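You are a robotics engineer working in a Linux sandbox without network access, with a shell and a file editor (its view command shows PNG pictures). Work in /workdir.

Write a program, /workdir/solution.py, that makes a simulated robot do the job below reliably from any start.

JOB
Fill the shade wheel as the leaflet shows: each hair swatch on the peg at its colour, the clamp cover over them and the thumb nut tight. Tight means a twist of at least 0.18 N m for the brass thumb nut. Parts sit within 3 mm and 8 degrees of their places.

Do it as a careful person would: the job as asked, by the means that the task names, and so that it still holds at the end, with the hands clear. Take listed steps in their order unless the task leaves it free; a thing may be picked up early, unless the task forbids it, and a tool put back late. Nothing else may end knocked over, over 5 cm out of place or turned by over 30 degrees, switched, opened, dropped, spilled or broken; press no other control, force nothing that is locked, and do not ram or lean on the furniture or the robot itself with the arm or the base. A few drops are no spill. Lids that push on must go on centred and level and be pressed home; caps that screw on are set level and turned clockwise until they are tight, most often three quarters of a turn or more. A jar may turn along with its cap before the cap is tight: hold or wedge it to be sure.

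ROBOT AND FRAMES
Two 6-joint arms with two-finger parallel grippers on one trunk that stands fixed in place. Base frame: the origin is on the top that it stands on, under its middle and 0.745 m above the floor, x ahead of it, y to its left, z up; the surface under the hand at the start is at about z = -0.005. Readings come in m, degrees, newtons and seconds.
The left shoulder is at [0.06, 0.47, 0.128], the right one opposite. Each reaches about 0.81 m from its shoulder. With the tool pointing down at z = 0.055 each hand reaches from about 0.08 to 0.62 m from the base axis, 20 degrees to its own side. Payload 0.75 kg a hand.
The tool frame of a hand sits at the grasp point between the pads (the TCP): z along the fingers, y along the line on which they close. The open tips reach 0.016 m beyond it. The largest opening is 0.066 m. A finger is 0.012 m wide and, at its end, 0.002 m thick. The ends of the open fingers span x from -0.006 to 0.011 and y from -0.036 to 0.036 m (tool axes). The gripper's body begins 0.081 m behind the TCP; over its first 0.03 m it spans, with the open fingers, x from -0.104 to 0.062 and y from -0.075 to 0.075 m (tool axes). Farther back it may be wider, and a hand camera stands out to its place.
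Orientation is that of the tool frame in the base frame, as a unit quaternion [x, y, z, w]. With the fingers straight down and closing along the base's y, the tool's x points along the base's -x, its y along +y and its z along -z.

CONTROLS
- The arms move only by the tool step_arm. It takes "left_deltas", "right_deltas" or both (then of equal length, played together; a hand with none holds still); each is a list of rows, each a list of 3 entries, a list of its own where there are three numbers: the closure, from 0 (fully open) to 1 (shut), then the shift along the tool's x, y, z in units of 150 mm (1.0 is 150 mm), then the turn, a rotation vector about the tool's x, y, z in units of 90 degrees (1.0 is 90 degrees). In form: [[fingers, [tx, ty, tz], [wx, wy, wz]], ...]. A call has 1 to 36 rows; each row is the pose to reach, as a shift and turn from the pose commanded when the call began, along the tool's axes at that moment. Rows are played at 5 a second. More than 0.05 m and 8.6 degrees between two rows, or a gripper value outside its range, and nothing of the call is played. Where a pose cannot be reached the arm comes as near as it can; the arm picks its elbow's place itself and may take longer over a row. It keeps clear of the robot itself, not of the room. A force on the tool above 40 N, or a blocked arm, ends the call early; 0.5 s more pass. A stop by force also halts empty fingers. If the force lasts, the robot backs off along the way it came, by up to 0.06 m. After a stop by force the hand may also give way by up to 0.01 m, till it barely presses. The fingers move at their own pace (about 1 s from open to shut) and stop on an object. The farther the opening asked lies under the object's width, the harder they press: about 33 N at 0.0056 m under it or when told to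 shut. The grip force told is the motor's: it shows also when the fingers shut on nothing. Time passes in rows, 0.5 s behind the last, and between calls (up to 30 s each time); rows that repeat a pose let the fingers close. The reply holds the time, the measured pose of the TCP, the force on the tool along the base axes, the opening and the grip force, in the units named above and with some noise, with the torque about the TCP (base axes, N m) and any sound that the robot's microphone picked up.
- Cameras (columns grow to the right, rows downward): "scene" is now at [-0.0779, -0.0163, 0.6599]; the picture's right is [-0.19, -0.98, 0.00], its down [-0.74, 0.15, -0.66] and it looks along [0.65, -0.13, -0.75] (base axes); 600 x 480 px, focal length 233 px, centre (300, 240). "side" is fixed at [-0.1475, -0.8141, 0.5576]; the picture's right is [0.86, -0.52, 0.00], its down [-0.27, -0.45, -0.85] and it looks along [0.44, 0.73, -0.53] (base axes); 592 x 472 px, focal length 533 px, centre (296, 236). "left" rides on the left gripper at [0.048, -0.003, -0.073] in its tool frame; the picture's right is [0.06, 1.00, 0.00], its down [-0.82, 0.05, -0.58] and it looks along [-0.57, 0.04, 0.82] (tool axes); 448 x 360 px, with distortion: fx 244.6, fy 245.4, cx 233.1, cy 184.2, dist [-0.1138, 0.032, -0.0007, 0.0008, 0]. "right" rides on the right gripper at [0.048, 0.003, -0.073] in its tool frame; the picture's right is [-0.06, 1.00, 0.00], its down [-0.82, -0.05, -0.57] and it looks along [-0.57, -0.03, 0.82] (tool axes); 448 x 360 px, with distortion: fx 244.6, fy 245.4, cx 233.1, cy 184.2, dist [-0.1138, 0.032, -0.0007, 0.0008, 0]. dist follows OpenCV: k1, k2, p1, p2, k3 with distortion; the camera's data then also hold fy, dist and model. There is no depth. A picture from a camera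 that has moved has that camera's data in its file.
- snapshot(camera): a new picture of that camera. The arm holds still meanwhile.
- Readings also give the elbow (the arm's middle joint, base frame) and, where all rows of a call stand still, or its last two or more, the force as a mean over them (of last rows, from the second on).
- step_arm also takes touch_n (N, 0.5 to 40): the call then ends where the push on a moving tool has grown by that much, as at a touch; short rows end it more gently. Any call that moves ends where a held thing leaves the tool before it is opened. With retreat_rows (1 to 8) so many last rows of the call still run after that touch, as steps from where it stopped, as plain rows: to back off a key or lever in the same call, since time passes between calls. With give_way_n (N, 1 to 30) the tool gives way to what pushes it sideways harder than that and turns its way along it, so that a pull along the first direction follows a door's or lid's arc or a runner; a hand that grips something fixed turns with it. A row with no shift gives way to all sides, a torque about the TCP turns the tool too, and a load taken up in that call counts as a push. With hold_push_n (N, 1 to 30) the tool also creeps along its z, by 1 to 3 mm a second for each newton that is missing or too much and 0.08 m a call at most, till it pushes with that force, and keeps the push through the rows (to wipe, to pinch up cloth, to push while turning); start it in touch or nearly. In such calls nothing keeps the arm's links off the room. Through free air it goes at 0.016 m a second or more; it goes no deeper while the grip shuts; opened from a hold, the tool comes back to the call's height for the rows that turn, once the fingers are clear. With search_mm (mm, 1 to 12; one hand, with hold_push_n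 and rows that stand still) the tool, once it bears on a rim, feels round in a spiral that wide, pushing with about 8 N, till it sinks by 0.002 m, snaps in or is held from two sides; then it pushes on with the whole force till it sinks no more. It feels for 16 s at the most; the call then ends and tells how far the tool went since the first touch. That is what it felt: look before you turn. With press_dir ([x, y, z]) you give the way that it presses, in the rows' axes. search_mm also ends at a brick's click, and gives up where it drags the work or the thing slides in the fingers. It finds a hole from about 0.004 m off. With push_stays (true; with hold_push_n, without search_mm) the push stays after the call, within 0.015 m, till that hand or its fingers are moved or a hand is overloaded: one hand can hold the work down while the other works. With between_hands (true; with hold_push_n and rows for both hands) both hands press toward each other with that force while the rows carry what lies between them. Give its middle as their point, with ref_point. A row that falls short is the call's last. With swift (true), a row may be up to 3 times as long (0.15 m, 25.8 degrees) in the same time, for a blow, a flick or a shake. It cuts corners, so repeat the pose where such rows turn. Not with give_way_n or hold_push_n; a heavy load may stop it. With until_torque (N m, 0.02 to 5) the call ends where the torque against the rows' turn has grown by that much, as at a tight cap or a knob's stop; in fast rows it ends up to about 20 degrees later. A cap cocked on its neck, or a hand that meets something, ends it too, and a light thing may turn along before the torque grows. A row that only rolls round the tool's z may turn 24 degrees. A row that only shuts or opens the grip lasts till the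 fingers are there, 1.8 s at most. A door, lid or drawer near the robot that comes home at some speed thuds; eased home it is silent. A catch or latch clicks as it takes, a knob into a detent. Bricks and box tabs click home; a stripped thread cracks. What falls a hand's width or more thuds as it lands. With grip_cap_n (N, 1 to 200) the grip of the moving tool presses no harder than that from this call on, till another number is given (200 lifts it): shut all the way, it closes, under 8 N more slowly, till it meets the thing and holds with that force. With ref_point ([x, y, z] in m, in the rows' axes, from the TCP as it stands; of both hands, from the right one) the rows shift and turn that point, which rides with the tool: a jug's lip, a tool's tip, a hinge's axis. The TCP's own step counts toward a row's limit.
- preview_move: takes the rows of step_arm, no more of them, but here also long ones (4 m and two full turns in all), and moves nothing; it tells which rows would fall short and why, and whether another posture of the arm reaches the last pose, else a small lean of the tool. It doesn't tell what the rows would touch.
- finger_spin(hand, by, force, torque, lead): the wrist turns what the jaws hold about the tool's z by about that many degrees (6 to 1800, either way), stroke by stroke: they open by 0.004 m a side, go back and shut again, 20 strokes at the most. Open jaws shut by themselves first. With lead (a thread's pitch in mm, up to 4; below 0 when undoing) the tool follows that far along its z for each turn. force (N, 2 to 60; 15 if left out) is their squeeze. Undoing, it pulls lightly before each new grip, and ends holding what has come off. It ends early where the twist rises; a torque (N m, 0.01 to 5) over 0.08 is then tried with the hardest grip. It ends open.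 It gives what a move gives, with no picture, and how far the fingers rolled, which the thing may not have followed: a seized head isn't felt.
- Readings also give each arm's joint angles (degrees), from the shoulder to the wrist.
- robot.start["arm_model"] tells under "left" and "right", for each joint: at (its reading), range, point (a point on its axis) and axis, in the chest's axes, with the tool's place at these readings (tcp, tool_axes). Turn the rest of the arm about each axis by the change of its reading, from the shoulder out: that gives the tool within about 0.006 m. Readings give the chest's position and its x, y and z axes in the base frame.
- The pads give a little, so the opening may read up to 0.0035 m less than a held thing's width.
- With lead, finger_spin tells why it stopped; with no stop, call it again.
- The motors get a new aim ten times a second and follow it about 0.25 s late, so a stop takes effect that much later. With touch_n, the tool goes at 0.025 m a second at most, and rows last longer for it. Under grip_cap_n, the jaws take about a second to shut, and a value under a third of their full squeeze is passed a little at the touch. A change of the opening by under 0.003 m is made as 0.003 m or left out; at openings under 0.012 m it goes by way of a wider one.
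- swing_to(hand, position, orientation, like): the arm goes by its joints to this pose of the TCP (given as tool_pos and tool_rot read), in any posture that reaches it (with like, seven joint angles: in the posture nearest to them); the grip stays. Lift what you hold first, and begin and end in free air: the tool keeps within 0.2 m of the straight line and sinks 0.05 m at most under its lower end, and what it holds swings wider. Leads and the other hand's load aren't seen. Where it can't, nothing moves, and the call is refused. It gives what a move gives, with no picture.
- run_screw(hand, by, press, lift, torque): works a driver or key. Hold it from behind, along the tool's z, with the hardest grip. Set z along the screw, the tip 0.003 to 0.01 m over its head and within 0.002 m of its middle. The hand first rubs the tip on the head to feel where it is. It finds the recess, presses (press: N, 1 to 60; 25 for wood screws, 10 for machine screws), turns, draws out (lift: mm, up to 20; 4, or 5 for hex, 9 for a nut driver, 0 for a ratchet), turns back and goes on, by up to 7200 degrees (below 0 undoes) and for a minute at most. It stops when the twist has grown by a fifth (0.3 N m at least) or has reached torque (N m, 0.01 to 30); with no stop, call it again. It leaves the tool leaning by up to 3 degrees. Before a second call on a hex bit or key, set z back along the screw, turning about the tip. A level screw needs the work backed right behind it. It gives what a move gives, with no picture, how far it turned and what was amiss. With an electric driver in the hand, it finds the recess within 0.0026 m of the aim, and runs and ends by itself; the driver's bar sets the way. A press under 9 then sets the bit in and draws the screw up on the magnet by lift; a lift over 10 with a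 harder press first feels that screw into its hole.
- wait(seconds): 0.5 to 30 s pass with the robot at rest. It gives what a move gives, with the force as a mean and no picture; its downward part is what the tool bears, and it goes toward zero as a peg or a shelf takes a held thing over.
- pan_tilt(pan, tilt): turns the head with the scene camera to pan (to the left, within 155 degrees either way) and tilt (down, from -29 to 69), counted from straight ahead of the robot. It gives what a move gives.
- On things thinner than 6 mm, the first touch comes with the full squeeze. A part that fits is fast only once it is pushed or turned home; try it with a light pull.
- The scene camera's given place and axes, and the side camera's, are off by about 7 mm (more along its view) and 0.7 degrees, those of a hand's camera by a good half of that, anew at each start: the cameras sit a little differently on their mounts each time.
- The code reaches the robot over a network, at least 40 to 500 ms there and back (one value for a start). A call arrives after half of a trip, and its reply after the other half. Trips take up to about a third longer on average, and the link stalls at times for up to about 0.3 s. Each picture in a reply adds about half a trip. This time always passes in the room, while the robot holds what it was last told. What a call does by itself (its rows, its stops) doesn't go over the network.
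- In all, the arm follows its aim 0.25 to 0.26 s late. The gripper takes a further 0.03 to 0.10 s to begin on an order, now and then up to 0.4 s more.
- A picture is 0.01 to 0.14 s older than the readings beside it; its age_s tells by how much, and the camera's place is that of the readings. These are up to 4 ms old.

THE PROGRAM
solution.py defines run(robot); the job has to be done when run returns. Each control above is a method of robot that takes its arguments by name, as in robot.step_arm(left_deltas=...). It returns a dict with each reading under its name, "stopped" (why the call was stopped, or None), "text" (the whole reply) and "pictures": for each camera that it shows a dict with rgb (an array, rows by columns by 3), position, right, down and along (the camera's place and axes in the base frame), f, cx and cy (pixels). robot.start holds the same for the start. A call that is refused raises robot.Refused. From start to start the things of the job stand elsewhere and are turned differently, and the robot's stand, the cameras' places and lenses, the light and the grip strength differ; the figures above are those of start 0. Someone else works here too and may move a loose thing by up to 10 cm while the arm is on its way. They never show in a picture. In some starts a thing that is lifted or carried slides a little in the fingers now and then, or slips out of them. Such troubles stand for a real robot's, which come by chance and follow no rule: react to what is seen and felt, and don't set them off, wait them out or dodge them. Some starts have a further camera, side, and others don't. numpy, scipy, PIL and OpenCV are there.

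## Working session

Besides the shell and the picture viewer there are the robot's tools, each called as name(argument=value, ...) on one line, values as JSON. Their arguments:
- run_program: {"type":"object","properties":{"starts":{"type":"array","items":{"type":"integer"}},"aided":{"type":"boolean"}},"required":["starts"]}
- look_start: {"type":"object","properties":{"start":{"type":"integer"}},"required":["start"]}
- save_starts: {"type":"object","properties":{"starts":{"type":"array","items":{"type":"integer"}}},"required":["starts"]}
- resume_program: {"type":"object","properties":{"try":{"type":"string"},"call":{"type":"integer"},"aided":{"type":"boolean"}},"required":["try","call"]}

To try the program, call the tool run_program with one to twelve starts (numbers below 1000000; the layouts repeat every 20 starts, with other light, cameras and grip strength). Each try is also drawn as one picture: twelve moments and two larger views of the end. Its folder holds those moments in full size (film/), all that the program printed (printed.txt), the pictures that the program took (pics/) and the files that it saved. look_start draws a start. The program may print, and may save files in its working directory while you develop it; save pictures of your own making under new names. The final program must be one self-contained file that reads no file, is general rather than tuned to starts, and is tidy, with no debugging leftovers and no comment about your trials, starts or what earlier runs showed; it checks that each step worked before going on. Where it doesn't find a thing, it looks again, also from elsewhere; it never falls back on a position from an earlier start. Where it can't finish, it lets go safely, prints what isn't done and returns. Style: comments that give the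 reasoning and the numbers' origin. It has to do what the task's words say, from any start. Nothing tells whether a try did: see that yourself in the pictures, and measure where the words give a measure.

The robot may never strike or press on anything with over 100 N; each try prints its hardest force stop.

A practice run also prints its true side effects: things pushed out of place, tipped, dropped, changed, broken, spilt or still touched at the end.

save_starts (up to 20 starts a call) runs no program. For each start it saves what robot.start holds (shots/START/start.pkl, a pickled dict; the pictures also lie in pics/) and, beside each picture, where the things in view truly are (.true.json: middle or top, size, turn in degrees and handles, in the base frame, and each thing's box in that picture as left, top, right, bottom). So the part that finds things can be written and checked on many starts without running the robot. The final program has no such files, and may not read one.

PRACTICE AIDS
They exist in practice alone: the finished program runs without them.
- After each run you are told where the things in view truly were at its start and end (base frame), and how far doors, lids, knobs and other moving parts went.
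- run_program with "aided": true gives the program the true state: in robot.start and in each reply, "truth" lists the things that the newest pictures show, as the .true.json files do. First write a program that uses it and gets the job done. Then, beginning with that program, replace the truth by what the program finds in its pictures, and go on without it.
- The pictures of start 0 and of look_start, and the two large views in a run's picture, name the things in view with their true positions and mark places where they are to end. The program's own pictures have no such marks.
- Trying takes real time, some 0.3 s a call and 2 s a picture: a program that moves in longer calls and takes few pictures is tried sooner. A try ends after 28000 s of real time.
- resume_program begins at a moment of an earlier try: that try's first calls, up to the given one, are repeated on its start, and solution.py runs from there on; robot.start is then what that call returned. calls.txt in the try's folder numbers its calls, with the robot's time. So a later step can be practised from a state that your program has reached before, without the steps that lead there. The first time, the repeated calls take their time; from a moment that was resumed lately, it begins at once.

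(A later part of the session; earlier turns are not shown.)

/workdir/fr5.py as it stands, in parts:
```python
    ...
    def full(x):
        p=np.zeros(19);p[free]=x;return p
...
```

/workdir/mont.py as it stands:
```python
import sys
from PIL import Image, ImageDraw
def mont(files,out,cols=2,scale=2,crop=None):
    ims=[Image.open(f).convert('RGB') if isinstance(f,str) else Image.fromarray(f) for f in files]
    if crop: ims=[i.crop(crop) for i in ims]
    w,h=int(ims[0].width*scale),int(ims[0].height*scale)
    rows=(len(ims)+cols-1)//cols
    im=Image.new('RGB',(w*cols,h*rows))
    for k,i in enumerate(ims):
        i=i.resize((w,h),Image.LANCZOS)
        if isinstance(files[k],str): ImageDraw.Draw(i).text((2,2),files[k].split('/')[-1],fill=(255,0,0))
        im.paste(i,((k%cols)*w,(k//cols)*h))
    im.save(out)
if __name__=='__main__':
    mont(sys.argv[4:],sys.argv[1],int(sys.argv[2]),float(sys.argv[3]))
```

run_program(starts=[400000,410001,420002,430003,440004,450005,460006,470007,480008,490009,500010,510011])

```text
start 400000: the program ran to its end; ended at 633 s after 574 calls; force stops 0; side effects: none; picture: runs/052_start400000/film.png
truly, at the start (base frame, m): shade wheel stand middle [0.273, -0.068, 0.03], turned 86.0 degrees; red hair swatch middle [0.265, -0.307, 0.008], turned -7.0 degrees; orange hair swatch middle [0.247, -0.456, 0.008], turned -7.0 degrees; yellow hair swatch middle [0.29, 0.218, 0.008], turned -4.0 degrees; green hair swatch middle [0.242, -0.506, 0.008], turned -7.0 degrees; teal hair swatch middle [0.3, 0.368, 0.008], turned -4.0 degrees; blue hair swatch middle [0.284, 0.119, 0.008], turned -4.0 degrees; purple hair swatch middle [0.259, -0.357, 0.008], turned -7.0 degrees; pink hair swatch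 middle [0.293, 0.268, 0.008], turned -4.0 degrees; white hair swatch middle [0.27, -0.258, 0.008], turned -7.0 degrees; grey hair swatch middle [0.253, -0.407, 0.008], turned -7.0 degrees; brown hair swatch middle [0.296, 0.318, 0.008], turned -4.0 degrees; black hair swatch middle [0.287, 0.168, 0.008], turned -4.0 degrees; clamp cover middle [0.407, 0.176, 0.005], turned -94.0 degrees; brass thumb nut middle [0.381, -0.336, 0.005], turned -97.0 degrees; cream parts board middle [0.345, 0.24, -0.003], turned -94.0 degrees
truly, at the end (base frame, m): shade wheel stand middle [0.273, -0.073, 0.03], turned 81.0 degrees; red hair swatch middle [0.197, -0.061, 0.039], turned 171.0 degrees; orange hair swatch middle [0.214, -0.024, 0.039], turned 141.0 degrees; yellow hair swatch middle [0.246, -0.001, 0.039], turned 110.0 degrees; green hair swatch middle [0.286, 0.003, 0.039], turned 81.0 degrees; teal hair swatch middle [0.321, -0.014, 0.039], turned 51.0 degrees; blue hair swatch middle [0.345, -0.047, 0.039], turned 20.0 degrees; purple hair swatch middle [0.349, -0.086, 0.039], turned -9.0 degrees; pink hair swatch middle [0.333, -0.122, 0.039], turned -39.0 degrees; white hair swatch middle [0.3, -0.144, 0.039], turned -69.0 degrees; grey hair swatch middle [0.26, -0.149, 0.039], turned -99.0 degrees; brown hair swatch middle [0.224, -0.132, 0.039], turned -130.0 degrees; black hair swatch middle [0.2, -0.1, 0.039], turned -160.0 degrees; clamp cover middle [0.273, -0.074, 0.051], turned -14.0 degrees; brass thumb nut middle [0.273, -0.073, 0.067], turned -87.0 degrees; green parts board middle [0.309, -0.388, -0.003], turned -97.0 degrees
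Done: the wheel is filled and clamped tight.

start 410001: the program ran to its end; ended at 675 s after 596 calls; force stops 0; side effects: none; picture: runs/052_start410001/film.png
truly, at the start (base frame, m): shade wheel stand middle [0.352, -0.015, 0.03], turned 104.0 degrees; red hair swatch middle [0.276, -0.224, 0.008], turned -11.0 degrees; orange hair swatch middle [0.248, -0.372, 0.008], turned -11.0 degrees; yellow hair swatch middle [0.319, 0.262, 0.008], turned -6.0 degrees; green hair swatch middle [0.238, -0.421, 0.008], turned -11.0 degrees; teal hair swatch middle [0.335, 0.411, 0.008], turned -6.0 degrees; blue hair swatch middle [0.308, 0.162, 0.008], turned -6.0 degrees; purple hair swatch middle [0.266, -0.273, 0.008], turned -11.0 degrees; pink hair swatch middle [0.324, 0.311, 0.008], turned -6.0 degrees; white hair swatch middle [0.285, -0.175, 0.008], turned -11.0 degrees; grey hair swatch middle [0.257, -0.322, 0.008], turned -11.0 degrees; brown hair swatch middle [0.33, 0.361, 0.008], turned -6.0 degrees; black hair swatch middle [0.313, 0.212, 0.008], turned -6.0 degrees; clamp cover middle [0.419, 0.183, 0.005], turned -6.0 degrees; brass thumb nut middle [0.38, -0.24, 0.005], turned -65.0 degrees; cream parts board middle [0.374, 0.281, -0.003], turned -96.0 degrees
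truly, at the end (base frame, m): shade wheel stand middle [0.351, -0.017, 0.03], turned 100.0 degrees; red hair swatch middle [0.276, -0.03, 0.039], turned -171.0 degrees; orange hair swatch middle [0.279, 0.009, 0.039], turned 160.0 degrees; yellow hair swatch middle [0.303, 0.042, 0.039], turned 129.0 degrees; green hair swatch middle [0.339, 0.058, 0.039], turned 100.0 degrees; teal hair swatch middle [0.379, 0.054, 0.039], turned 69.0 degrees; blue hair swatch middle [0.41, 0.032, 0.039], turned 40.0 degrees; purple hair swatch middle [0.427, -0.005, 0.039], turned 10.0 degrees; pink hair swatch middle [0.424, -0.044, 0.039], turned -20.0 degrees; white hair swatch middle [0.401, -0.077, 0.039], turned -50.0 degrees; grey hair swatch middle [0.365, -0.094, 0.039], turned -80.0 degrees; brown hair swatch middle [0.325, -0.089, 0.039], turned -110.0 degrees; black hair swatch middle [0.293, -0.067, 0.039], turned -140.0 degrees; clamp cover middle [0.351, -0.018, 0.05], turned 62.0 degrees; brass thumb nut middle [0.351, -0.017, 0.066], turned 130.0 degrees; green parts board middle [0.314, -0.308, -0.003], turned -101.0 degrees
clamp cover: stopped in row 5 (left hand): the held thing left the tool; the commanded pose is now the measured one
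Done: the wheel is filled and clamped tight.

start 420002: the program ran to its end; ended at 591 s after 537 calls; force stops 0; side effects: none; picture: runs/052_start420002/film.png
truly, at the start (base frame, m): shade wheel stand middle [0.262, -0.065, 0.034], turned 67.0 degrees; red hair swatch middle [0.258, -0.276, 0.012], turned -2.0 degrees; orange hair swatch middle [0.254, -0.426, 0.012], turned -2.0 degrees; yellow hair swatch middle [0.302, 0.23, 0.012], turned -11.0 degrees; green hair swatch middle [0.252, -0.476, 0.012], turned -2.0 degrees; teal hair swatch middle [0.331, 0.377, 0.012], turned -11.0 degrees; blue hair swatch middle [0.283, 0.132, 0.012], turned -11.0 degrees; purple hair swatch middle [0.257, -0.326, 0.012], turned -2.0 degrees; pink hair swatch middle [0.312, 0.279, 0.012], turned -11.0 degrees; white hair swatch middle [0.26, -0.226, 0.012], turned -2.0 degrees; grey hair swatch middle [0.255, -0.376, 0.012], turned -2.0 degrees; brown hair swatch middle [0.321, 0.328, 0.012], turned -11.0 degrees; black hair swatch middle [0.293, 0.181, 0.012], turned -11.0 degrees; clamp cover middle [0.412, 0.173, 0.009], turned -101.0 degrees; brass thumb nut middle [0.393, -0.299, 0.009], turned -117.0 degrees; cream parts board middle [0.359, 0.244, 0.002], turned -101.0 degrees
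truly, at the end (base frame, m): shade wheel stand middle [0.263, -0.071, 0.034], turned 59.0 degrees; red hair swatch middle [0.197, -0.031, 0.043], turned 149.0 degrees; orange hair swatch middle [0.226, -0.004, 0.043], turned 119.0 degrees; yellow hair swatch middle [0.264, 0.006, 0.043], turned 89.0 degrees; green hair swatch middle [0.303, -0.006, 0.043], turned 59.0 degrees; teal hair swatch middle [0.331, -0.034, 0.043], turned 29.0 degrees; blue hair swatch middle [0.34, -0.073, 0.043], turned -2.0 degrees; purple hair swatch middle [0.328, -0.112, 0.043], turned -31.0 degrees; pink hair swatch middle [0.3, -0.139, 0.043], turned -61.0 degrees; white hair swatch middle [0.261, -0.149, 0.043], turned -91.0 degrees; grey hair swatch middle [0.223, -0.137, 0.043], turned -121.0 degrees; brown hair swatch middle [0.196, -0.109, 0.043], turned -151.0 degrees; black hair swatch middle [0.186, -0.07, 0.043], turned 180.0 degrees; clamp cover middle [0.262, -0.072, 0.055], turned -23.0 degrees; brass thumb nut middle [0.263, -0.071, 0.071], turned -112.0 degrees; green parts board middle [0.309, -0.353, 0.002], turned -92.0 degrees
Done: the wheel is filled and clamped tight.

start 430003: the program ran to its end; ended at 690 s after 588 calls; force stops 0; side effects: none; picture: runs/052_start430003/film.png
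truly, at the start (base frame, m): shade wheel stand middle [0.309, -0.119, 0.032], turned -176.0 degrees; red hair swatch middle [0.261, -0.309, 0.01], turned -5.0 degrees; orange hair swatch middle [0.248, -0.458, 0.01], turned -5.0 degrees; yellow hair swatch middle [0.302, 0.217, 0.01], turned -13.0 degrees; green hair swatch middle [0.244, -0.508, 0.01], turned -5.0 degrees; teal hair swatch middle [0.334, 0.364, 0.01], turned -13.0 degrees; blue hair swatch middle [0.28, 0.12, 0.01], turned -13.0 degrees; purple hair swatch middle [0.256, -0.358, 0.01], turned -5.0 degrees; pink hair swatch middle [0.312, 0.266, 0.01], turned -13.0 degrees; white hair swatch middle [0.265, -0.259, 0.01], turned -5.0 degrees; grey hair swatch middle [0.252, -0.408, 0.01], turned -5.0 degrees; brown hair swatch middle [0.323, 0.315, 0.01], turned -13.0 degrees; black hair swatch middle [0.291, 0.169, 0.01], turned -13.0 degrees; clamp cover middle [0.415, 0.119, 0.007], turned -126.0 degrees; brass thumb nut middle [0.397, -0.292, 0.007], turned 34.0 degrees; cream parts board middle [0.359, 0.23, -0.001], turned -103.0 degrees
truly, at the end (base frame, m): shade wheel stand middle [0.309, -0.122, 0.032], turned 179.0 degrees; red hair swatch middle [0.307, -0.199, 0.041], turned -91.0 degrees; orange hair swatch middle [0.268, -0.187, 0.041], turned -122.0 degrees; yellow hair swatch middle [0.241, -0.158, 0.041], turned -152.0 degrees; green hair swatch middle [0.232, -0.12, 0.041], turned 179.0 degrees; teal hair swatch middle [0.243, -0.082, 0.041], turned 149.0 degrees; blue hair swatch middle [0.271, -0.054, 0.041], turned 119.0 degrees; purple hair swatch middle [0.31, -0.045, 0.041], turned 89.0 degrees; pink hair swatch middle [0.348, -0.055, 0.041], turned 60.0 degrees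; white hair swatch middle [0.377, -0.085, 0.041], turned 28.0 degrees; grey hair swatch middle [0.386, -0.123, 0.041], turned -1.0 degrees; brown hair swatch middle [0.375, -0.161, 0.041], turned -31.0 degrees; black hair swatch middle [0.345, -0.19, 0.041], turned -62.0 degrees; clamp cover middle [0.308, -0.122, 0.053], turned -81.0 degrees; brass thumb nut middle [0.309, -0.122, 0.069], turned 23.0 degrees; green parts board middle [0.307, -0.388, -0.001], turned -95.0 degrees
Done: the wheel is filled and clamped tight.

start 440004: the program ran to its end; ended at 637 s after 552 calls; force stops 0; side effects: none; picture: runs/052_start440004/film.png
truly, at the start (base frame, m): shade wheel stand middle [0.292, -0.049, 0.034], turned 165.0 degrees; red hair swatch middle [0.286, -0.264, 0.012], turned 7.0 degrees; orange hair swatch middle [0.303, -0.413, 0.012], turned 7.0 degrees; yellow hair swatch middle [0.226, 0.214, 0.012], turned 9.0 degrees; green hair swatch middle [0.309, -0.463, 0.012], turned 7.0 degrees; teal hair swatch middle [0.203, 0.362, 0.012], turned 9.0 degrees; blue hair swatch middle [0.242, 0.115, 0.012], turned 9.0 degrees; purple hair swatch middle [0.292, -0.314, 0.012], turned 7.0 degrees; pink hair swatch middle [0.219, 0.264, 0.012], turned 9.0 degrees; white hair swatch middle [0.28, -0.214, 0.012], turned 7.0 degrees; grey hair swatch middle [0.298, -0.363, 0.012], turned 7.0 degrees; brown hair swatch middle [0.211, 0.313, 0.012], turned 9.0 degrees; black hair swatch middle [0.234, 0.165, 0.012], turned 9.0 degrees; clamp cover middle [0.349, 0.198, 0.009], turned -81.0 degrees; brass thumb nut middle [0.379, -0.228, 0.009], turned 18.0 degrees; cream parts board middle [0.275, 0.247, 0.002], turned -81.0 degrees
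truly, at the end (base frame, m): shade wheel stand middle [0.292, -0.057, 0.034], turned 152.0 degrees; red hair swatch middle [0.255, -0.125, 0.043], turned -119.0 degrees; orange hair swatch middle [0.227, -0.098, 0.043], turned -148.0 degrees; yellow hair swatch middle [0.215, -0.06, 0.043], turned -178.0 degrees; green hair swatch middle [0.224, -0.021, 0.043], turned 152.0 degrees; teal hair swatch middle [0.25, 0.009, 0.043], turned 122.0 degrees; blue hair swatch middle [0.289, 0.02, 0.043], turned 92.0 degrees; purple hair swatch middle [0.327, 0.011, 0.043], turned 62.0 degrees; pink hair swatch middle [0.356, -0.015, 0.043], turned 33.0 degrees; white hair swatch middle [0.368, -0.054, 0.043], turned 2.0 degrees; grey hair swatch middle [0.359, -0.093, 0.043], turned -28.0 degrees; brown hair swatch middle [0.332, -0.122, 0.043], turned -58.0 degrees; black hair swatch middle [0.294, -0.134, 0.043], turned -88.0 degrees; clamp cover middle [0.292, -0.057, 0.055], turned 41.0 degrees; brass thumb nut middle [0.292, -0.057, 0.071], turned 11.0 degrees; green parts board middle [0.347, -0.332, 0.002], turned -83.0 degrees
thumb nut: it isn't where it was
Done: the wheel is filled and clamped tight.

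start 450005: the program ran to its end; ended at 648 s after 554 calls; force stops 0; side effects: none; picture: runs/052_start450005/film.png
truly, at the start (base frame, m): shade wheel stand middle [0.353, -0.014, 0.03], turned -8.0 degrees; red hair swatch middle [0.306, -0.26, 0.008], turned 12.0 degrees; orange hair swatch middle [0.337, -0.407, 0.008], turned 12.0 degrees; yellow hair swatch middle [0.247, 0.242, 0.008], turned 5.0 degrees; green hair swatch middle [0.348, -0.456, 0.008], turned 12.0 degrees; teal hair swatch middle [0.233, 0.392, 0.008], turned 5.0 degrees; blue hair swatch middle [0.256, 0.143, 0.008], turned 5.0 degrees; purple hair swatch middle [0.316, -0.309, 0.008], turned 12.0 degrees; pink hair swatch middle [0.242, 0.292, 0.008], turned 5.0 degrees; white hair swatch middle [0.296, -0.211, 0.008], turned 12.0 degrees; grey hair swatch middle [0.327, -0.358, 0.008], turned 12.0 degrees; brown hair swatch middle [0.237, 0.342, 0.008], turned 5.0 degrees; black hair swatch middle [0.252, 0.192, 0.008], turned 5.0 degrees; clamp cover middle [0.369, 0.196, 0.005], turned -164.0 degrees; brass thumb nut middle [0.418, -0.207, 0.005], turned -133.0 degrees; cream parts board middle [0.297, 0.272, -0.003], turned -85.0 degrees
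truly, at the end (base frame, m): shade wheel stand middle [0.355, -0.019, 0.03], turned -14.0 degrees; red hair swatch middle [0.374, 0.055, 0.039], turned 76.0 degrees; orange hair swatch middle [0.408, 0.036, 0.039], turned 46.0 degrees; yellow hair swatch middle [0.429, 0.002, 0.039], turned 16.0 degrees; green hair swatch middle [0.43, -0.038, 0.039], turned -14.0 degrees; teal hair swatch middle [0.411, -0.073, 0.039], turned -44.0 degrees; blue hair swatch middle [0.376, -0.093, 0.039], turned -73.0 degrees; purple hair swatch middle [0.336, -0.094, 0.039], turned -104.0 degrees; pink hair swatch middle [0.302, -0.074, 0.039], turned -134.0 degrees; white hair swatch middle [0.281, -0.04, 0.039], turned -164.0 degrees; grey hair swatch middle [0.28, -0.001, 0.039], turned 166.0 degrees; brown hair swatch middle [0.3, 0.034, 0.039], turned 136.0 degrees; black hair swatch middle [0.333, 0.055, 0.039], turned 107.0 degrees; clamp cover middle [0.356, -0.019, 0.051], turned -179.0 degrees; brass thumb nut middle [0.355, -0.019, 0.067], turned 96.0 degrees; green parts board middle [0.374, -0.322, -0.003], turned -78.0 degrees
Done: the wheel is filled and clamped tight.

start 460006: the program ran to its end; ended at 520 s after 487 calls; force stops 0; side effects: none; picture: runs/052_start460006/film.png
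truly, at the start (base frame, m): shade wheel stand middle [0.26, 0.042, 0.03], turned -82.0 degrees; red hair swatch middle [0.21, -0.174, 0.008], turned -6.0 degrees; orange hair swatch middle [0.196, -0.324, 0.008], turned -6.0 degrees; yellow hair swatch middle [0.276, 0.339, 0.008], turned -13.0 degrees; green hair swatch middle [0.191, -0.374, 0.008], turned -6.0 degrees; teal hair swatch middle [0.309, 0.486, 0.008], turned -13.0 degrees; blue hair swatch middle [0.254, 0.242, 0.008], turned -13.0 degrees; purple hair swatch middle [0.206, -0.224, 0.008], turned -6.0 degrees; pink hair swatch middle [0.287, 0.388, 0.008], turned -13.0 degrees; white hair swatch middle [0.215, -0.125, 0.008], turned -6.0 degrees; grey hair swatch middle [0.201, -0.274, 0.008], turned -6.0 degrees; brown hair swatch middle [0.298, 0.437, 0.008], turned -13.0 degrees; black hair swatch middle [0.265, 0.29, 0.008], turned -13.0 degrees; clamp cover middle [0.384, 0.261, 0.005], turned 13.0 degrees; brass thumb nut middle [0.332, -0.231, 0.005], turned 75.0 degrees; cream parts board middle [0.333, 0.352, -0.002], turned -103.0 degrees
truly, at the end (base frame, m): shade wheel stand middle [0.26, 0.043, 0.03], turned -83.0 degrees; red hair swatch middle [0.337, 0.051, 0.039], turned 6.0 degrees; orange hair swatch middle [0.33, 0.012, 0.039], turned -24.0 degrees; yellow hair swatch middle [0.306, -0.019, 0.039], turned -54.0 degrees; green hair swatch middle [0.269, -0.034, 0.039], turned -84.0 degrees; teal hair swatch middle [0.23, -0.028, 0.039], turned -113.0 degrees; blue hair swatch middle [0.198, -0.003, 0.039], turned -143.0 degrees; purple hair swatch middle [0.184, 0.034, 0.039], turned -173.0 degrees; pink hair swatch middle [0.189, 0.074, 0.039], turned 156.0 degrees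; white hair swatch middle [0.214, 0.105, 0.039], turned 126.0 degrees; grey hair swatch middle [0.252, 0.12, 0.039], turned 96.0 degrees; brown hair swatch middle [0.29, 0.114, 0.039], turned 66.0 degrees; black hair swatch middle [0.322, 0.089, 0.039], turned 36.0 degrees; clamp cover middle [0.26, 0.042, 0.051], turned -12.0 degrees; brass thumb nut middle [0.26, 0.043, 0.067], turned -125.0 degrees; cream parts board middle [0.333, 0.352, -0.002], turned -103.0 degrees
Done: the wheel is filled and clamped tight.

start 470007: the program ran to its end; ended at 893 s after 568 calls; force stops 0; side effects: none; picture: runs/052_start470007/film.png
truly, at the start (base frame, m): shade wheel stand middle [0.347, -0.013, 0.033], turned 23.0 degrees; red hair swatch middle [0.305, -0.269, 0.011], turned 12.0 degrees; orange hair swatch middle [0.336, -0.416, 0.011], turned 12.0 degrees; yellow hair swatch middle [0.255, 0.253, 0.011], turned 6.0 degrees; green hair swatch middle [0.347, -0.465, 0.011], turned 12.0 degrees; teal hair swatch middle [0.24, 0.402, 0.011], turned 6.0 degrees; blue hair swatch middle [0.265, 0.153, 0.011], turned 6.0 degrees; purple hair swatch middle [0.315, -0.318, 0.011], turned 12.0 degrees; pink hair swatch middle [0.25, 0.302, 0.011], turned 6.0 degrees; white hair swatch middle [0.294, -0.22, 0.011], turned 12.0 degrees; grey hair swatch middle [0.326, -0.367, 0.011], turned 12.0 degrees; brown hair swatch middle [0.245, 0.352, 0.011], turned 6.0 degrees; black hair swatch middle [0.26, 0.203, 0.011], turned 6.0 degrees; clamp cover middle [0.393, 0.256, 0.008], turned -13.0 degrees; brass thumb nut middle [0.402, -0.304, 0.008], turned -89.0 degrees; cream parts board middle [0.306, 0.283, 0.001], turned -84.0 degrees
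truly, at the end (base frame, m): shade wheel stand middle [0.348, -0.018, 0.033], turned 16.0 degrees; red hair swatch middle [0.326, 0.056, 0.042], turned 106.0 degrees; orange hair swatch middle [0.365, 0.057, 0.042], turned 77.0 degrees; yellow hair swatch middle [0.4, 0.038, 0.042], turned 47.0 degrees; green hair swatch middle [0.421, 0.003, 0.042], turned 16.0 degrees; teal hair swatch middle [0.423, -0.037, 0.042], turned -14.0 degrees; blue hair swatch middle [0.403, -0.071, 0.042], turned -44.0 degrees; purple hair swatch middle [0.369, -0.092, 0.042], turned -74.0 degrees; pink hair swatch middle [0.329, -0.093, 0.042], turned -104.0 degrees; white hair swatch middle [0.294, -0.073, 0.042], turned -134.0 degrees; grey hair swatch middle [0.273, -0.04, 0.042], turned -164.0 degrees; brown hair swatch middle [0.273, 0.001, 0.042], turned 166.0 degrees; black hair swatch middle [0.292, 0.036, 0.042], turned 136.0 degrees; clamp cover middle [0.348, -0.018, 0.054], turned -57.0 degrees; brass thumb nut middle [0.348, -0.018, 0.07], turned 56.0 degrees; green parts board middle [0.372, -0.331, 0.001], turned -78.0 degrees
Done: the wheel is filled and clamped tight.

start 480008: the program ran to its end; ended at 571 s after 537 calls; force stops 0; side effects: none; picture: runs/052_start480008/film.png
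truly, at the start (base frame, m): shade wheel stand middle [0.317, -0.013, 0.031], turned -176.0 degrees; red hair swatch middle [0.283, -0.243, 0.009], turned 10.0 degrees; orange hair swatch middle [0.308, -0.391, 0.009], turned 10.0 degrees; yellow hair swatch middle [0.243, 0.284, 0.009], turned 2.0 degrees; green hair swatch middle [0.316, -0.441, 0.009], turned 10.0 degrees; teal hair swatch middle [0.239, 0.434, 0.009], turned 2.0 degrees; blue hair swatch middle [0.246, 0.184, 0.009], turned 2.0 degrees; purple hair swatch middle [0.291, -0.293, 0.009], turned 10.0 degrees; pink hair swatch middle [0.242, 0.334, 0.009], turned 2.0 degrees; white hair swatch middle [0.275, -0.194, 0.009], turned 10.0 degrees; grey hair swatch middle [0.3, -0.342, 0.009], turned 10.0 degrees; brown hair swatch middle [0.241, 0.384, 0.009], turned 2.0 degrees; black hair swatch middle [0.245, 0.234, 0.009], turned 2.0 degrees; clamp cover middle [0.363, 0.252, 0.006], turned -88.0 degrees; brass thumb nut middle [0.387, -0.223, 0.006], turned 40.0 degrees; cream parts board middle [0.296, 0.31, -0.001], turned -88.0 degrees
truly, at the end (base frame, m): shade wheel stand middle [0.316, -0.014, 0.031], turned 179.0 degrees; red hair swatch middle [0.314, -0.091, 0.04], turned -91.0 degrees; orange hair swatch middle [0.277, -0.08, 0.04], turned -121.0 degrees; yellow hair swatch middle [0.248, -0.051, 0.04], turned -151.0 degrees; green hair swatch middle [0.239, -0.012, 0.04], turned 179.0 degrees; teal hair swatch middle [0.25, 0.025, 0.04], turned 150.0 degrees; blue hair swatch middle [0.279, 0.054, 0.04], turned 119.0 degrees; purple hair swatch middle [0.317, 0.063, 0.04], turned 89.0 degrees; pink hair swatch middle [0.355, 0.052, 0.04], turned 59.0 degrees; white hair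 swatch middle [0.383, 0.023, 0.04], turned 29.0 degrees; grey hair swatch middle [0.393, -0.016, 0.04], turned -2.0 degrees; brown hair swatch middle [0.381, -0.054, 0.04], turned -32.0 degrees; black hair swatch middle [0.354, -0.081, 0.04], turned -61.0 degrees; clamp cover middle [0.316, -0.015, 0.052], turned -60.0 degrees; brass thumb nut middle [0.316, -0.014, 0.068], turned -137.0 degrees; cream parts board middle [0.296, 0.31, -0.001], turned -88.0 degrees
Done: the wheel is filled and clamped tight.

start 490009: the program ran to its end; ended at 622 s after 524 calls; force stops 0; side effects: none; picture: runs/052_start490009/film.png
truly, at the start (base frame, m): shade wheel stand middle [0.301, 0.055, 0.031], turned 107.0 degrees; red hair swatch middle [0.248, -0.153, 0.009], turned -9.0 degrees; orange hair swatch middle [0.225, -0.301, 0.009], turned -9.0 degrees; yellow hair swatch middle [0.303, 0.357, 0.009], turned -10.0 degrees; green hair swatch middle [0.217, -0.35, 0.009], turned -9.0 degrees; teal hair swatch middle [0.328, 0.505, 0.009], turned -10.0 degrees; blue hair swatch middle [0.286, 0.258, 0.009], turned -10.0 degrees; purple hair swatch middle [0.241, -0.202, 0.009], turned -9.0 degrees; pink hair swatch middle [0.311, 0.406, 0.009], turned -10.0 degrees; white hair swatch middle [0.256, -0.103, 0.009], turned -9.0 degrees; grey hair swatch middle [0.233, -0.251, 0.009], turned -9.0 degrees; brown hair swatch middle [0.32, 0.455, 0.009], turned -10.0 degrees; black hair swatch middle [0.294, 0.308, 0.009], turned -10.0 degrees; clamp cover middle [0.429, 0.313, 0.006], turned 141.0 degrees; brass thumb nut middle [0.364, -0.186, 0.006], turned -99.0 degrees; cream parts board middle [0.359, 0.372, -0.001], turned -100.0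 degrees
truly, at the end (base frame, m): shade wheel stand middle [0.301, 0.055, 0.031], turned 105.0 degrees; red hair swatch middle [0.227, 0.034, 0.04], turned -164.0 degrees; orange hair swatch middle [0.227, 0.075, 0.04], turned 165.0 degrees; yellow hair swatch middle [0.247, 0.11, 0.04], turned 135.0 degrees; green hair swatch middle [0.282, 0.13, 0.04], turned 105.0 degrees; teal hair swatch middle [0.321, 0.13, 0.04], turned 75.0 degrees; blue hair swatch middle [0.356, 0.109, 0.04], turned 45.0 degrees; purple hair swatch middle [0.376, 0.075, 0.04], turned 15.0 degrees; pink hair swatch middle [0.376, 0.036, 0.04], turned -15.0 degrees; white hair swatch middle [0.355, 0.001, 0.04], turned -45.0 degrees; grey hair swatch middle [0.321, -0.019, 0.04], turned -75.0 degrees; brown hair swatch middle [0.282, -0.019, 0.04], turned -105.0 degrees; black hair swatch middle [0.247, 0.001, 0.04], turned -135.0 degrees; clamp cover middle [0.301, 0.056, 0.052], turned 95.0 degrees; brass thumb nut middle [0.301, 0.055, 0.068], turned 127.0 degrees; cream parts board middle [0.359, 0.372, -0.001], turned -100.0 degrees
Done: the wheel is filled and clamped tight.

start 500010: the program ran to its end; ended at 673 s after 558 calls; force stops 0; side effects: none; picture: runs/052_start500010/film.png
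truly, at the start (base frame, m): shade wheel stand middle [0.315, 0.013, 0.036], turned -12.0 degrees; red hair swatch middle [0.236, -0.236, 0.014], turned 0.0 degrees; orange hair swatch middle [0.236, -0.386, 0.014], turned 0.0 degrees; yellow hair swatch middle [0.228, 0.289, 0.014], turned -9.0 degrees; green hair swatch middle [0.236, -0.436, 0.014], turned 0.0 degrees; teal hair swatch middle [0.251, 0.438, 0.014], turned -9.0 degrees; blue hair swatch middle [0.212, 0.191, 0.014], turned -9.0 degrees; purple hair swatch middle [0.236, -0.286, 0.014], turned 0.0 degrees; pink hair swatch middle [0.235, 0.339, 0.014], turned -9.0 degrees; white hair swatch middle [0.236, -0.186, 0.014], turned 0.0 degrees; grey hair swatch middle [0.236, -0.336, 0.014], turned 0.0 degrees; brown hair swatch middle [0.243, 0.388, 0.014], turned -9.0 degrees; black hair swatch middle [0.22, 0.24, 0.014], turned -9.0 degrees; clamp cover middle [0.34, 0.237, 0.011], turned -99.0 degrees; brass thumb nut middle [0.342, -0.223, 0.011], turned 163.0 degrees; green parts board middle [0.289, -0.311, 0.004], turned -90.0 degrees
truly, at the end (base frame, m): shade wheel stand middle [0.313, 0.015, 0.036], turned -17.0 degrees; red hair swatch middle [0.335, 0.089, 0.045], turned 73.0 degrees; orange hair swatch middle [0.369, 0.067, 0.045], turned 43.0 degrees; yellow hair swatch middle [0.388, 0.032, 0.045], turned 12.0 degrees; green hair swatch middle [0.387, -0.008, 0.045], turned -16.0 degrees; teal hair swatch middle [0.365, -0.042, 0.045], turned -47.0 degrees; blue hair swatch middle [0.329, -0.06, 0.045], turned -77.0 degrees; purple hair swatch middle [0.29, -0.058, 0.045], turned -107.0 degrees; pink hair swatch middle [0.256, -0.037, 0.045], turned -138.0 degrees; white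 hair swatch middle [0.237, -0.002, 0.045], turned -167.0 degrees; grey hair swatch middle [0.239, 0.037, 0.045], turned 163.0 degrees; brown hair swatch middle [0.26, 0.071, 0.045], turned 135.0 degrees; black hair swatch middle [0.296, 0.09, 0.045], turned 104.0 degrees; clamp cover middle [0.313, 0.014, 0.057], turned -131.0 degrees; brass thumb nut middle [0.313, 0.015, 0.073], turned -2.0 degrees; green parts board middle [0.289, -0.311, 0.004], turned -90.0 degrees
Done: the wheel is filled and clamped tight.

start 510011: the program ran to its end; ended at 624 s after 568 calls; force stops 0; side effects: none; picture: runs/052_start510011/film.png
truly, at the start (base frame, m): shade wheel stand middle [0.36, -0.078, 0.032], turned -89.0 degrees; red hair swatch middle [0.285, -0.274, 0.01], turned 2.0 degrees; orange hair swatch middle [0.291, -0.424, 0.01], turned 2.0 degrees; yellow hair swatch middle [0.297, 0.237, 0.01], turned -1.0 degrees; green hair swatch middle [0.293, -0.474, 0.01], turned 2.0 degrees; teal hair swatch middle [0.299, 0.387, 0.01], turned -1.0 degrees; blue hair swatch middle [0.296, 0.137, 0.01], turned -1.0 degrees; purple hair swatch middle [0.287, -0.324, 0.01], turned 2.0 degrees; pink hair swatch middle [0.298, 0.287, 0.01], turned -1.0 degrees; white hair swatch middle [0.283, -0.224, 0.01], turned 2.0 degrees; grey hair swatch middle [0.289, -0.374, 0.01], turned 2.0 degrees; brown hair swatch middle [0.298, 0.337, 0.01], turned -1.0 degrees; black hair swatch middle [0.297, 0.187, 0.01], turned -1.0 degrees; clamp cover middle [0.409, 0.155, 0.007], turned -167.0 degrees; brass thumb nut middle [0.377, -0.318, 0.007], turned 3.0 degrees; cream parts board middle [0.35, 0.261, 0.0], turned -91.0 degrees
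truly, at the end (base frame, m): shade wheel stand middle [0.362, -0.081, 0.032], turned -92.0 degrees; red hair swatch middle [0.438, -0.084, 0.041], turned -3.0 degrees; orange hair swatch middle [0.427, -0.122, 0.041], turned -32.0 degrees; yellow hair swatch middle [0.397, -0.148, 0.041], turned -62.0 degrees; green hair swatch middle [0.359, -0.157, 0.041], turned -92.0 degrees; teal hair swatch middle [0.321, -0.146, 0.041], turned -122.0 degrees; blue hair swatch middle [0.294, -0.117, 0.041], turned -152.0 degrees; purple hair swatch middle [0.285, -0.078, 0.041], turned 178.0 degrees; pink hair swatch middle [0.297, -0.039, 0.041], turned 147.0 degrees; white hair swatch middle [0.325, -0.013, 0.041], turned 118.0 degrees; grey hair swatch middle [0.364, -0.004, 0.041], turned 88.0 degrees; brown hair swatch middle [0.404, -0.017, 0.041], turned 55.0 degrees; black hair swatch middle [0.429, -0.045, 0.041], turned 28.0 degrees; clamp cover middle [0.361, -0.081, 0.053], turned -141.0 degrees; brass thumb nut middle [0.362, -0.081, 0.069], turned 20.0 degrees; green parts board middle [0.341, -0.347, 0.0], turned -88.0 degrees
Done: the wheel is filled and clamped tight.
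```

```bash
cd /workdir && cp solution.py final_v2.py && ls runs/052_start410001 runs/052_start410001/film; grep -n -i "left the tool" runs/052_start410001/calls.txt | head; cat > /tmp/c.py <<'E'
import numpy as np
# stand x y z yaw; 12 swatches x y z yaw; cover xyz; nut xyz   (mm, degrees), copied from the reply
D={
400000:"273 -73 30 81;197 -61 39 171;214 -24 39 141;246 -1 39 110;286 3 39 81;321 -14 39 51;345 -47 39 20;349 -86 39 -9;333 -122 39 -39;300 -144 39 -69;260 -149 39 -99;224 -132 39 -130;200 -100 39 -160;273 -74 51 0;273 -73 67 0",
410001:"351 -17 30 100;276 -30 39 -171;279 9 39 160;303 42 39 129;339 58 39 100;379 54 39 69;410 32 39 40;427 -5 39 10;424 -44 39 -20;401 -77 39 -50;365 -94 39 -80;325 -89 39 -110;293 -67 39 -140;351 -18 50 0;351 -17 66 0",
420002:"263 -71 34 59;197 -31 43 149;226 -4 43 119;264 6 43 89;303 -6 43 59;331 -34 43 29;340 -73 43 -2;328 -112 43 -31;300 -139 43 -61;261 -149 43 -91;223 -137 43 -121;196 -109 43 -151;186 -70 43 180;262 -72 55 0;263 -71 71 0",
430003:"309 -122 32 179;307 -199 41 -91;268 -187 41 -122;241 -158 41 -152;232 -120 41 179;243 -82 41 149;271 -54 41 119;310 -45 41 89;348 -55 41 60;377 -85 41 28;386 -123 41 -1;375 -161 41 -31;345 -190 41 -62;308 -122 53 0;309 -122 69 0",
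440004:"292 -57 34 152;255 -125 43 -119;227 -98 43 -148;215 -60 43 -178;224 -21 43 152;250 9 43 122;289 20 43 92;327 11 43 62;356 -15 43 33;368 -54 43 2;359 -93 43 -28;332 -122 43 -58;294 -134 43 -88;292 -57 55 0;292 -57 71 0",
450005:"355 -19 30 -14;374 55 39 76;408 36 39 46;429 2 39 16;430 -38 39 -14;411 -73 39 -44;376 -93 39 -73;336 -94 39 -104;302 -74 39 -134;281 -40 39 -164;280 -1 39 166;300 34 39 136;333 55 39 107;356 -19 51 0;355 -19 67 0",
460006:"260 43 30 -83;337 51 39 6;330 12 39 -24;306 -19 39 -54;269 -34 39 -84;230 -28 39 -113;198 -3 39 -143;184 34 39 -173;189 74 39 156;214 105 39 126;252 120 39 96;290 114 39 66;322 89 39 36;260 42 51 0;260 43 67 0",
470007:"348 -18 33 16;326 56 42 106;365 57 42 77;400 38 42 47;421 3 42 16;423 -37 42 -14;403 -71 42 -44;369 -92 42 -74;329 -93 42 -104;294 -73 42 -134;273 -40 42 -164;273 1 42 166;292 36 42 136;348 -18 54 0;348 -18 70 0",
480008:"316 -14 31 179;314 -91 40 -91;277 -80 40 -121;248 -51 40 -151;239 -12 40 179;250 25 40 150;279 54 40 119;317 63 40 89;355 52 40 59;383 23 40 29;393 -16 40 -2;381 -54 40 -32;354 -81 40 -61;316 -15 52 0;316 -14 68 0",
490009:"301 55 31 105;227 34 40 -164;227 75 40 165;247 110 40 135;282 130 40 105;321 130 40 75;356 109 40 45;376 75 40 15;376 36 40 -15;355 1 40 -45;321 -19 40 -75;282 -19 40 -105;247 1 40 -135;301 56 52 0;301 55 68 0",
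500010:"313 15 36 -17;335 89 45 73;369 67 45 43;388 32 45 12;387 -8 45 -16;365 -42 45 -47;329 -60 45 -77;290 -58 45 -107;256 -37 45 -138;237 -2 45 -167;239 37 45 163;260 71 45 135;296 90 45 104;313 14 57 0;313 15 73 0",
510011:"362 -81 32 -92;438 -84 41 -3;427 -122 41 -32;397 -148 41 -62;359 -157 41 -92;321 -146 41 -122;294 -117 41 -152;285 -78 41 178;297 -39 41 147;325 -13 41 118;364 -4 41 88;404 -17 41 55;429 -45 41 28;361 -81 53 0;362 -81 69 0"}
for s,t in D.items():
    a=np.array([r.split() for r in t.split(';')],float);w=a[0];ang=w[3]+90-30*np.arange(12)
    goal=w[:3]+np.c_[76.6*np.cos(np.radians(ang)),76.6*np.sin(np.radians(ang)),np.full(12,9)]
    e=np.linalg.norm(a[1:13,:3]-goal,axis=1);d=abs((a[1:13,3]-ang+180)%360-180)
    print(s,"worst swatch %.1f mm (#%d) %.0f deg"%(e.max(),e.argmax(),d.max()),"cover",a[13,:3]-w[:3],"nut",a[14,:3]-w[:3])
E
python3 /tmp/c.py
```

```text
runs/052_start410001:
calls.txt
film
film.png
pics
printed.txt
solution.py

runs/052_start410001/film:
00_0s.png
01_36s.png
02_59s.png
03_96s.png
04_137s.png
05_170s.png
06_239s.png
07_295s.png
08_403s.png
09_538s.png
10_598s.png
11_675s.png
400000 worst swatch 1.6 mm (#11) 1 deg cover [ 0. -1. 21.] nut [ 0.  0. 37.]
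410001 worst swatch 2.1 mm (#4) 1 deg cover [ 0. -1. 20.] nut [ 0.  0. 36.]
420002 worst swatch 1.7 mm (#6) 1 deg cover [-1. -1. 21.] nut [ 0.  0. 37.]
430003 worst swatch 1.7 mm (#1) 1 deg cover [-1.  0. 21.] nut [ 0.  0. 37.]
440004 worst swatch 1.8 mm (#4) 1 deg cover [ 0.  0. 21.] nut [ 0.  0. 37.]
450005 worst swatch 1.2 mm (#4) 1 deg cover [ 1.  0. 21.] nut [ 0.  0. 37.]
460006 worst swatch 1.7 mm (#0) 1 deg cover [ 0. -1. 21.] nut [ 0.  0. 37.]
470007 worst swatch 1.7 mm (#1) 1 deg cover [ 0.  0. 21.] nut [ 0.  0. 37.]
480008 worst swatch 1.0 mm (#5) 1 deg cover [ 0. -1. 21.] nut [ 0.  0. 37.]
490009 worst swatch 1.3 mm (#3) 1 deg cover [ 0.  1. 21.] nut [ 0.  0. 37.]
500010 worst swatch 1.4 mm (#8) 2 deg cover [ 0. -1. 21.] nut [ 0.  0. 37.]
510011 worst swatch 1.7 mm (#10) 3 deg cover [-1.  0. 21.] nut [ 0.  0. 37.]
```

View /workdir/runs/052_start410001/film.png

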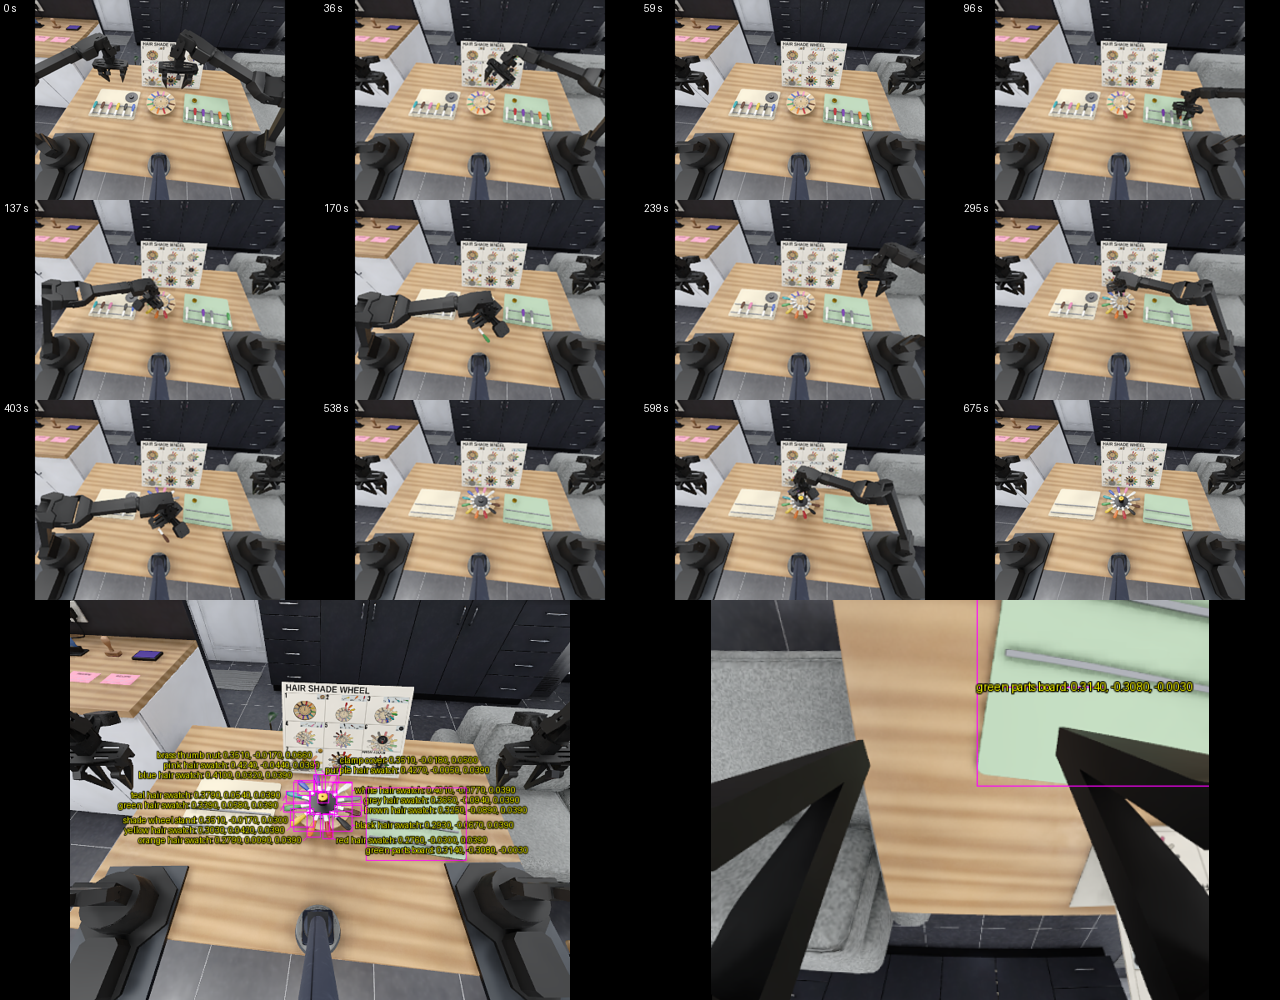

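```bash
cd /workdir && head -3 runs/052_start410001/calls.txt; grep -n -i "stop" runs/052_start410001/calls.txt | head -5 | cut -c1-200; ls runs/052_start410001/pics | grep png | tail -42 | tr '\n' ' '; echo; ls runs/052_start440004/pics | grep png | tail -32 | tr '\n' ' '; python3 mont.py /tmp/m1.png 6 0.5 $(ls runs/052_start410001/pics/*.png | tail -36 | head -24); python3 mont.py /tmp/m2.png 6 0.5 $(ls runs/052_start440004/pics/*.png | tail -26 | head -18)
```

```text
1 1.6 s swing_to
2 3.6 s swing_to
3 3.6 s snapshot
425_right.png 428_scene.png 431_left.png 433_left.png 437_left.png 441_left.png 451_right.png 453_right.png 457_right.png 461_right.png 463_right.png 467_right.png 472_right.png 478_right.png 479_right.png 483_left.png 485_left.png 489_left.png 501_left.png 504_left.png 506_left.png 511_left.png 515_left.png 517_left.png 523_left.png 528_left.png 534_right.png 536_right.png 539_right.png 543_right.png 547_right.png 549_right.png 552_right.png 557_right.png 563_right.png 572_right.png 582_right.png 590_right.png 599_right.png 607_right.png 616_right.png 641_right.png 
436_right.png 438_right.png 442_right.png 447_right.png 452_right.png 453_right.png 457_left.png 459_left.png 464_left.png 468_left.png 470_left.png 473_left.png 478_left.png 483_right.png 485_right.png 492_right.png 495_right.png 497_right.png 500_right.png 504_right.png 508_right.png 510_right.png 514_right.png 520_right.png 525_right.png 534_right.png 546_right.png 553_right.png 561_right.png 570_right.png 577_right.png 598_right.png 
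```

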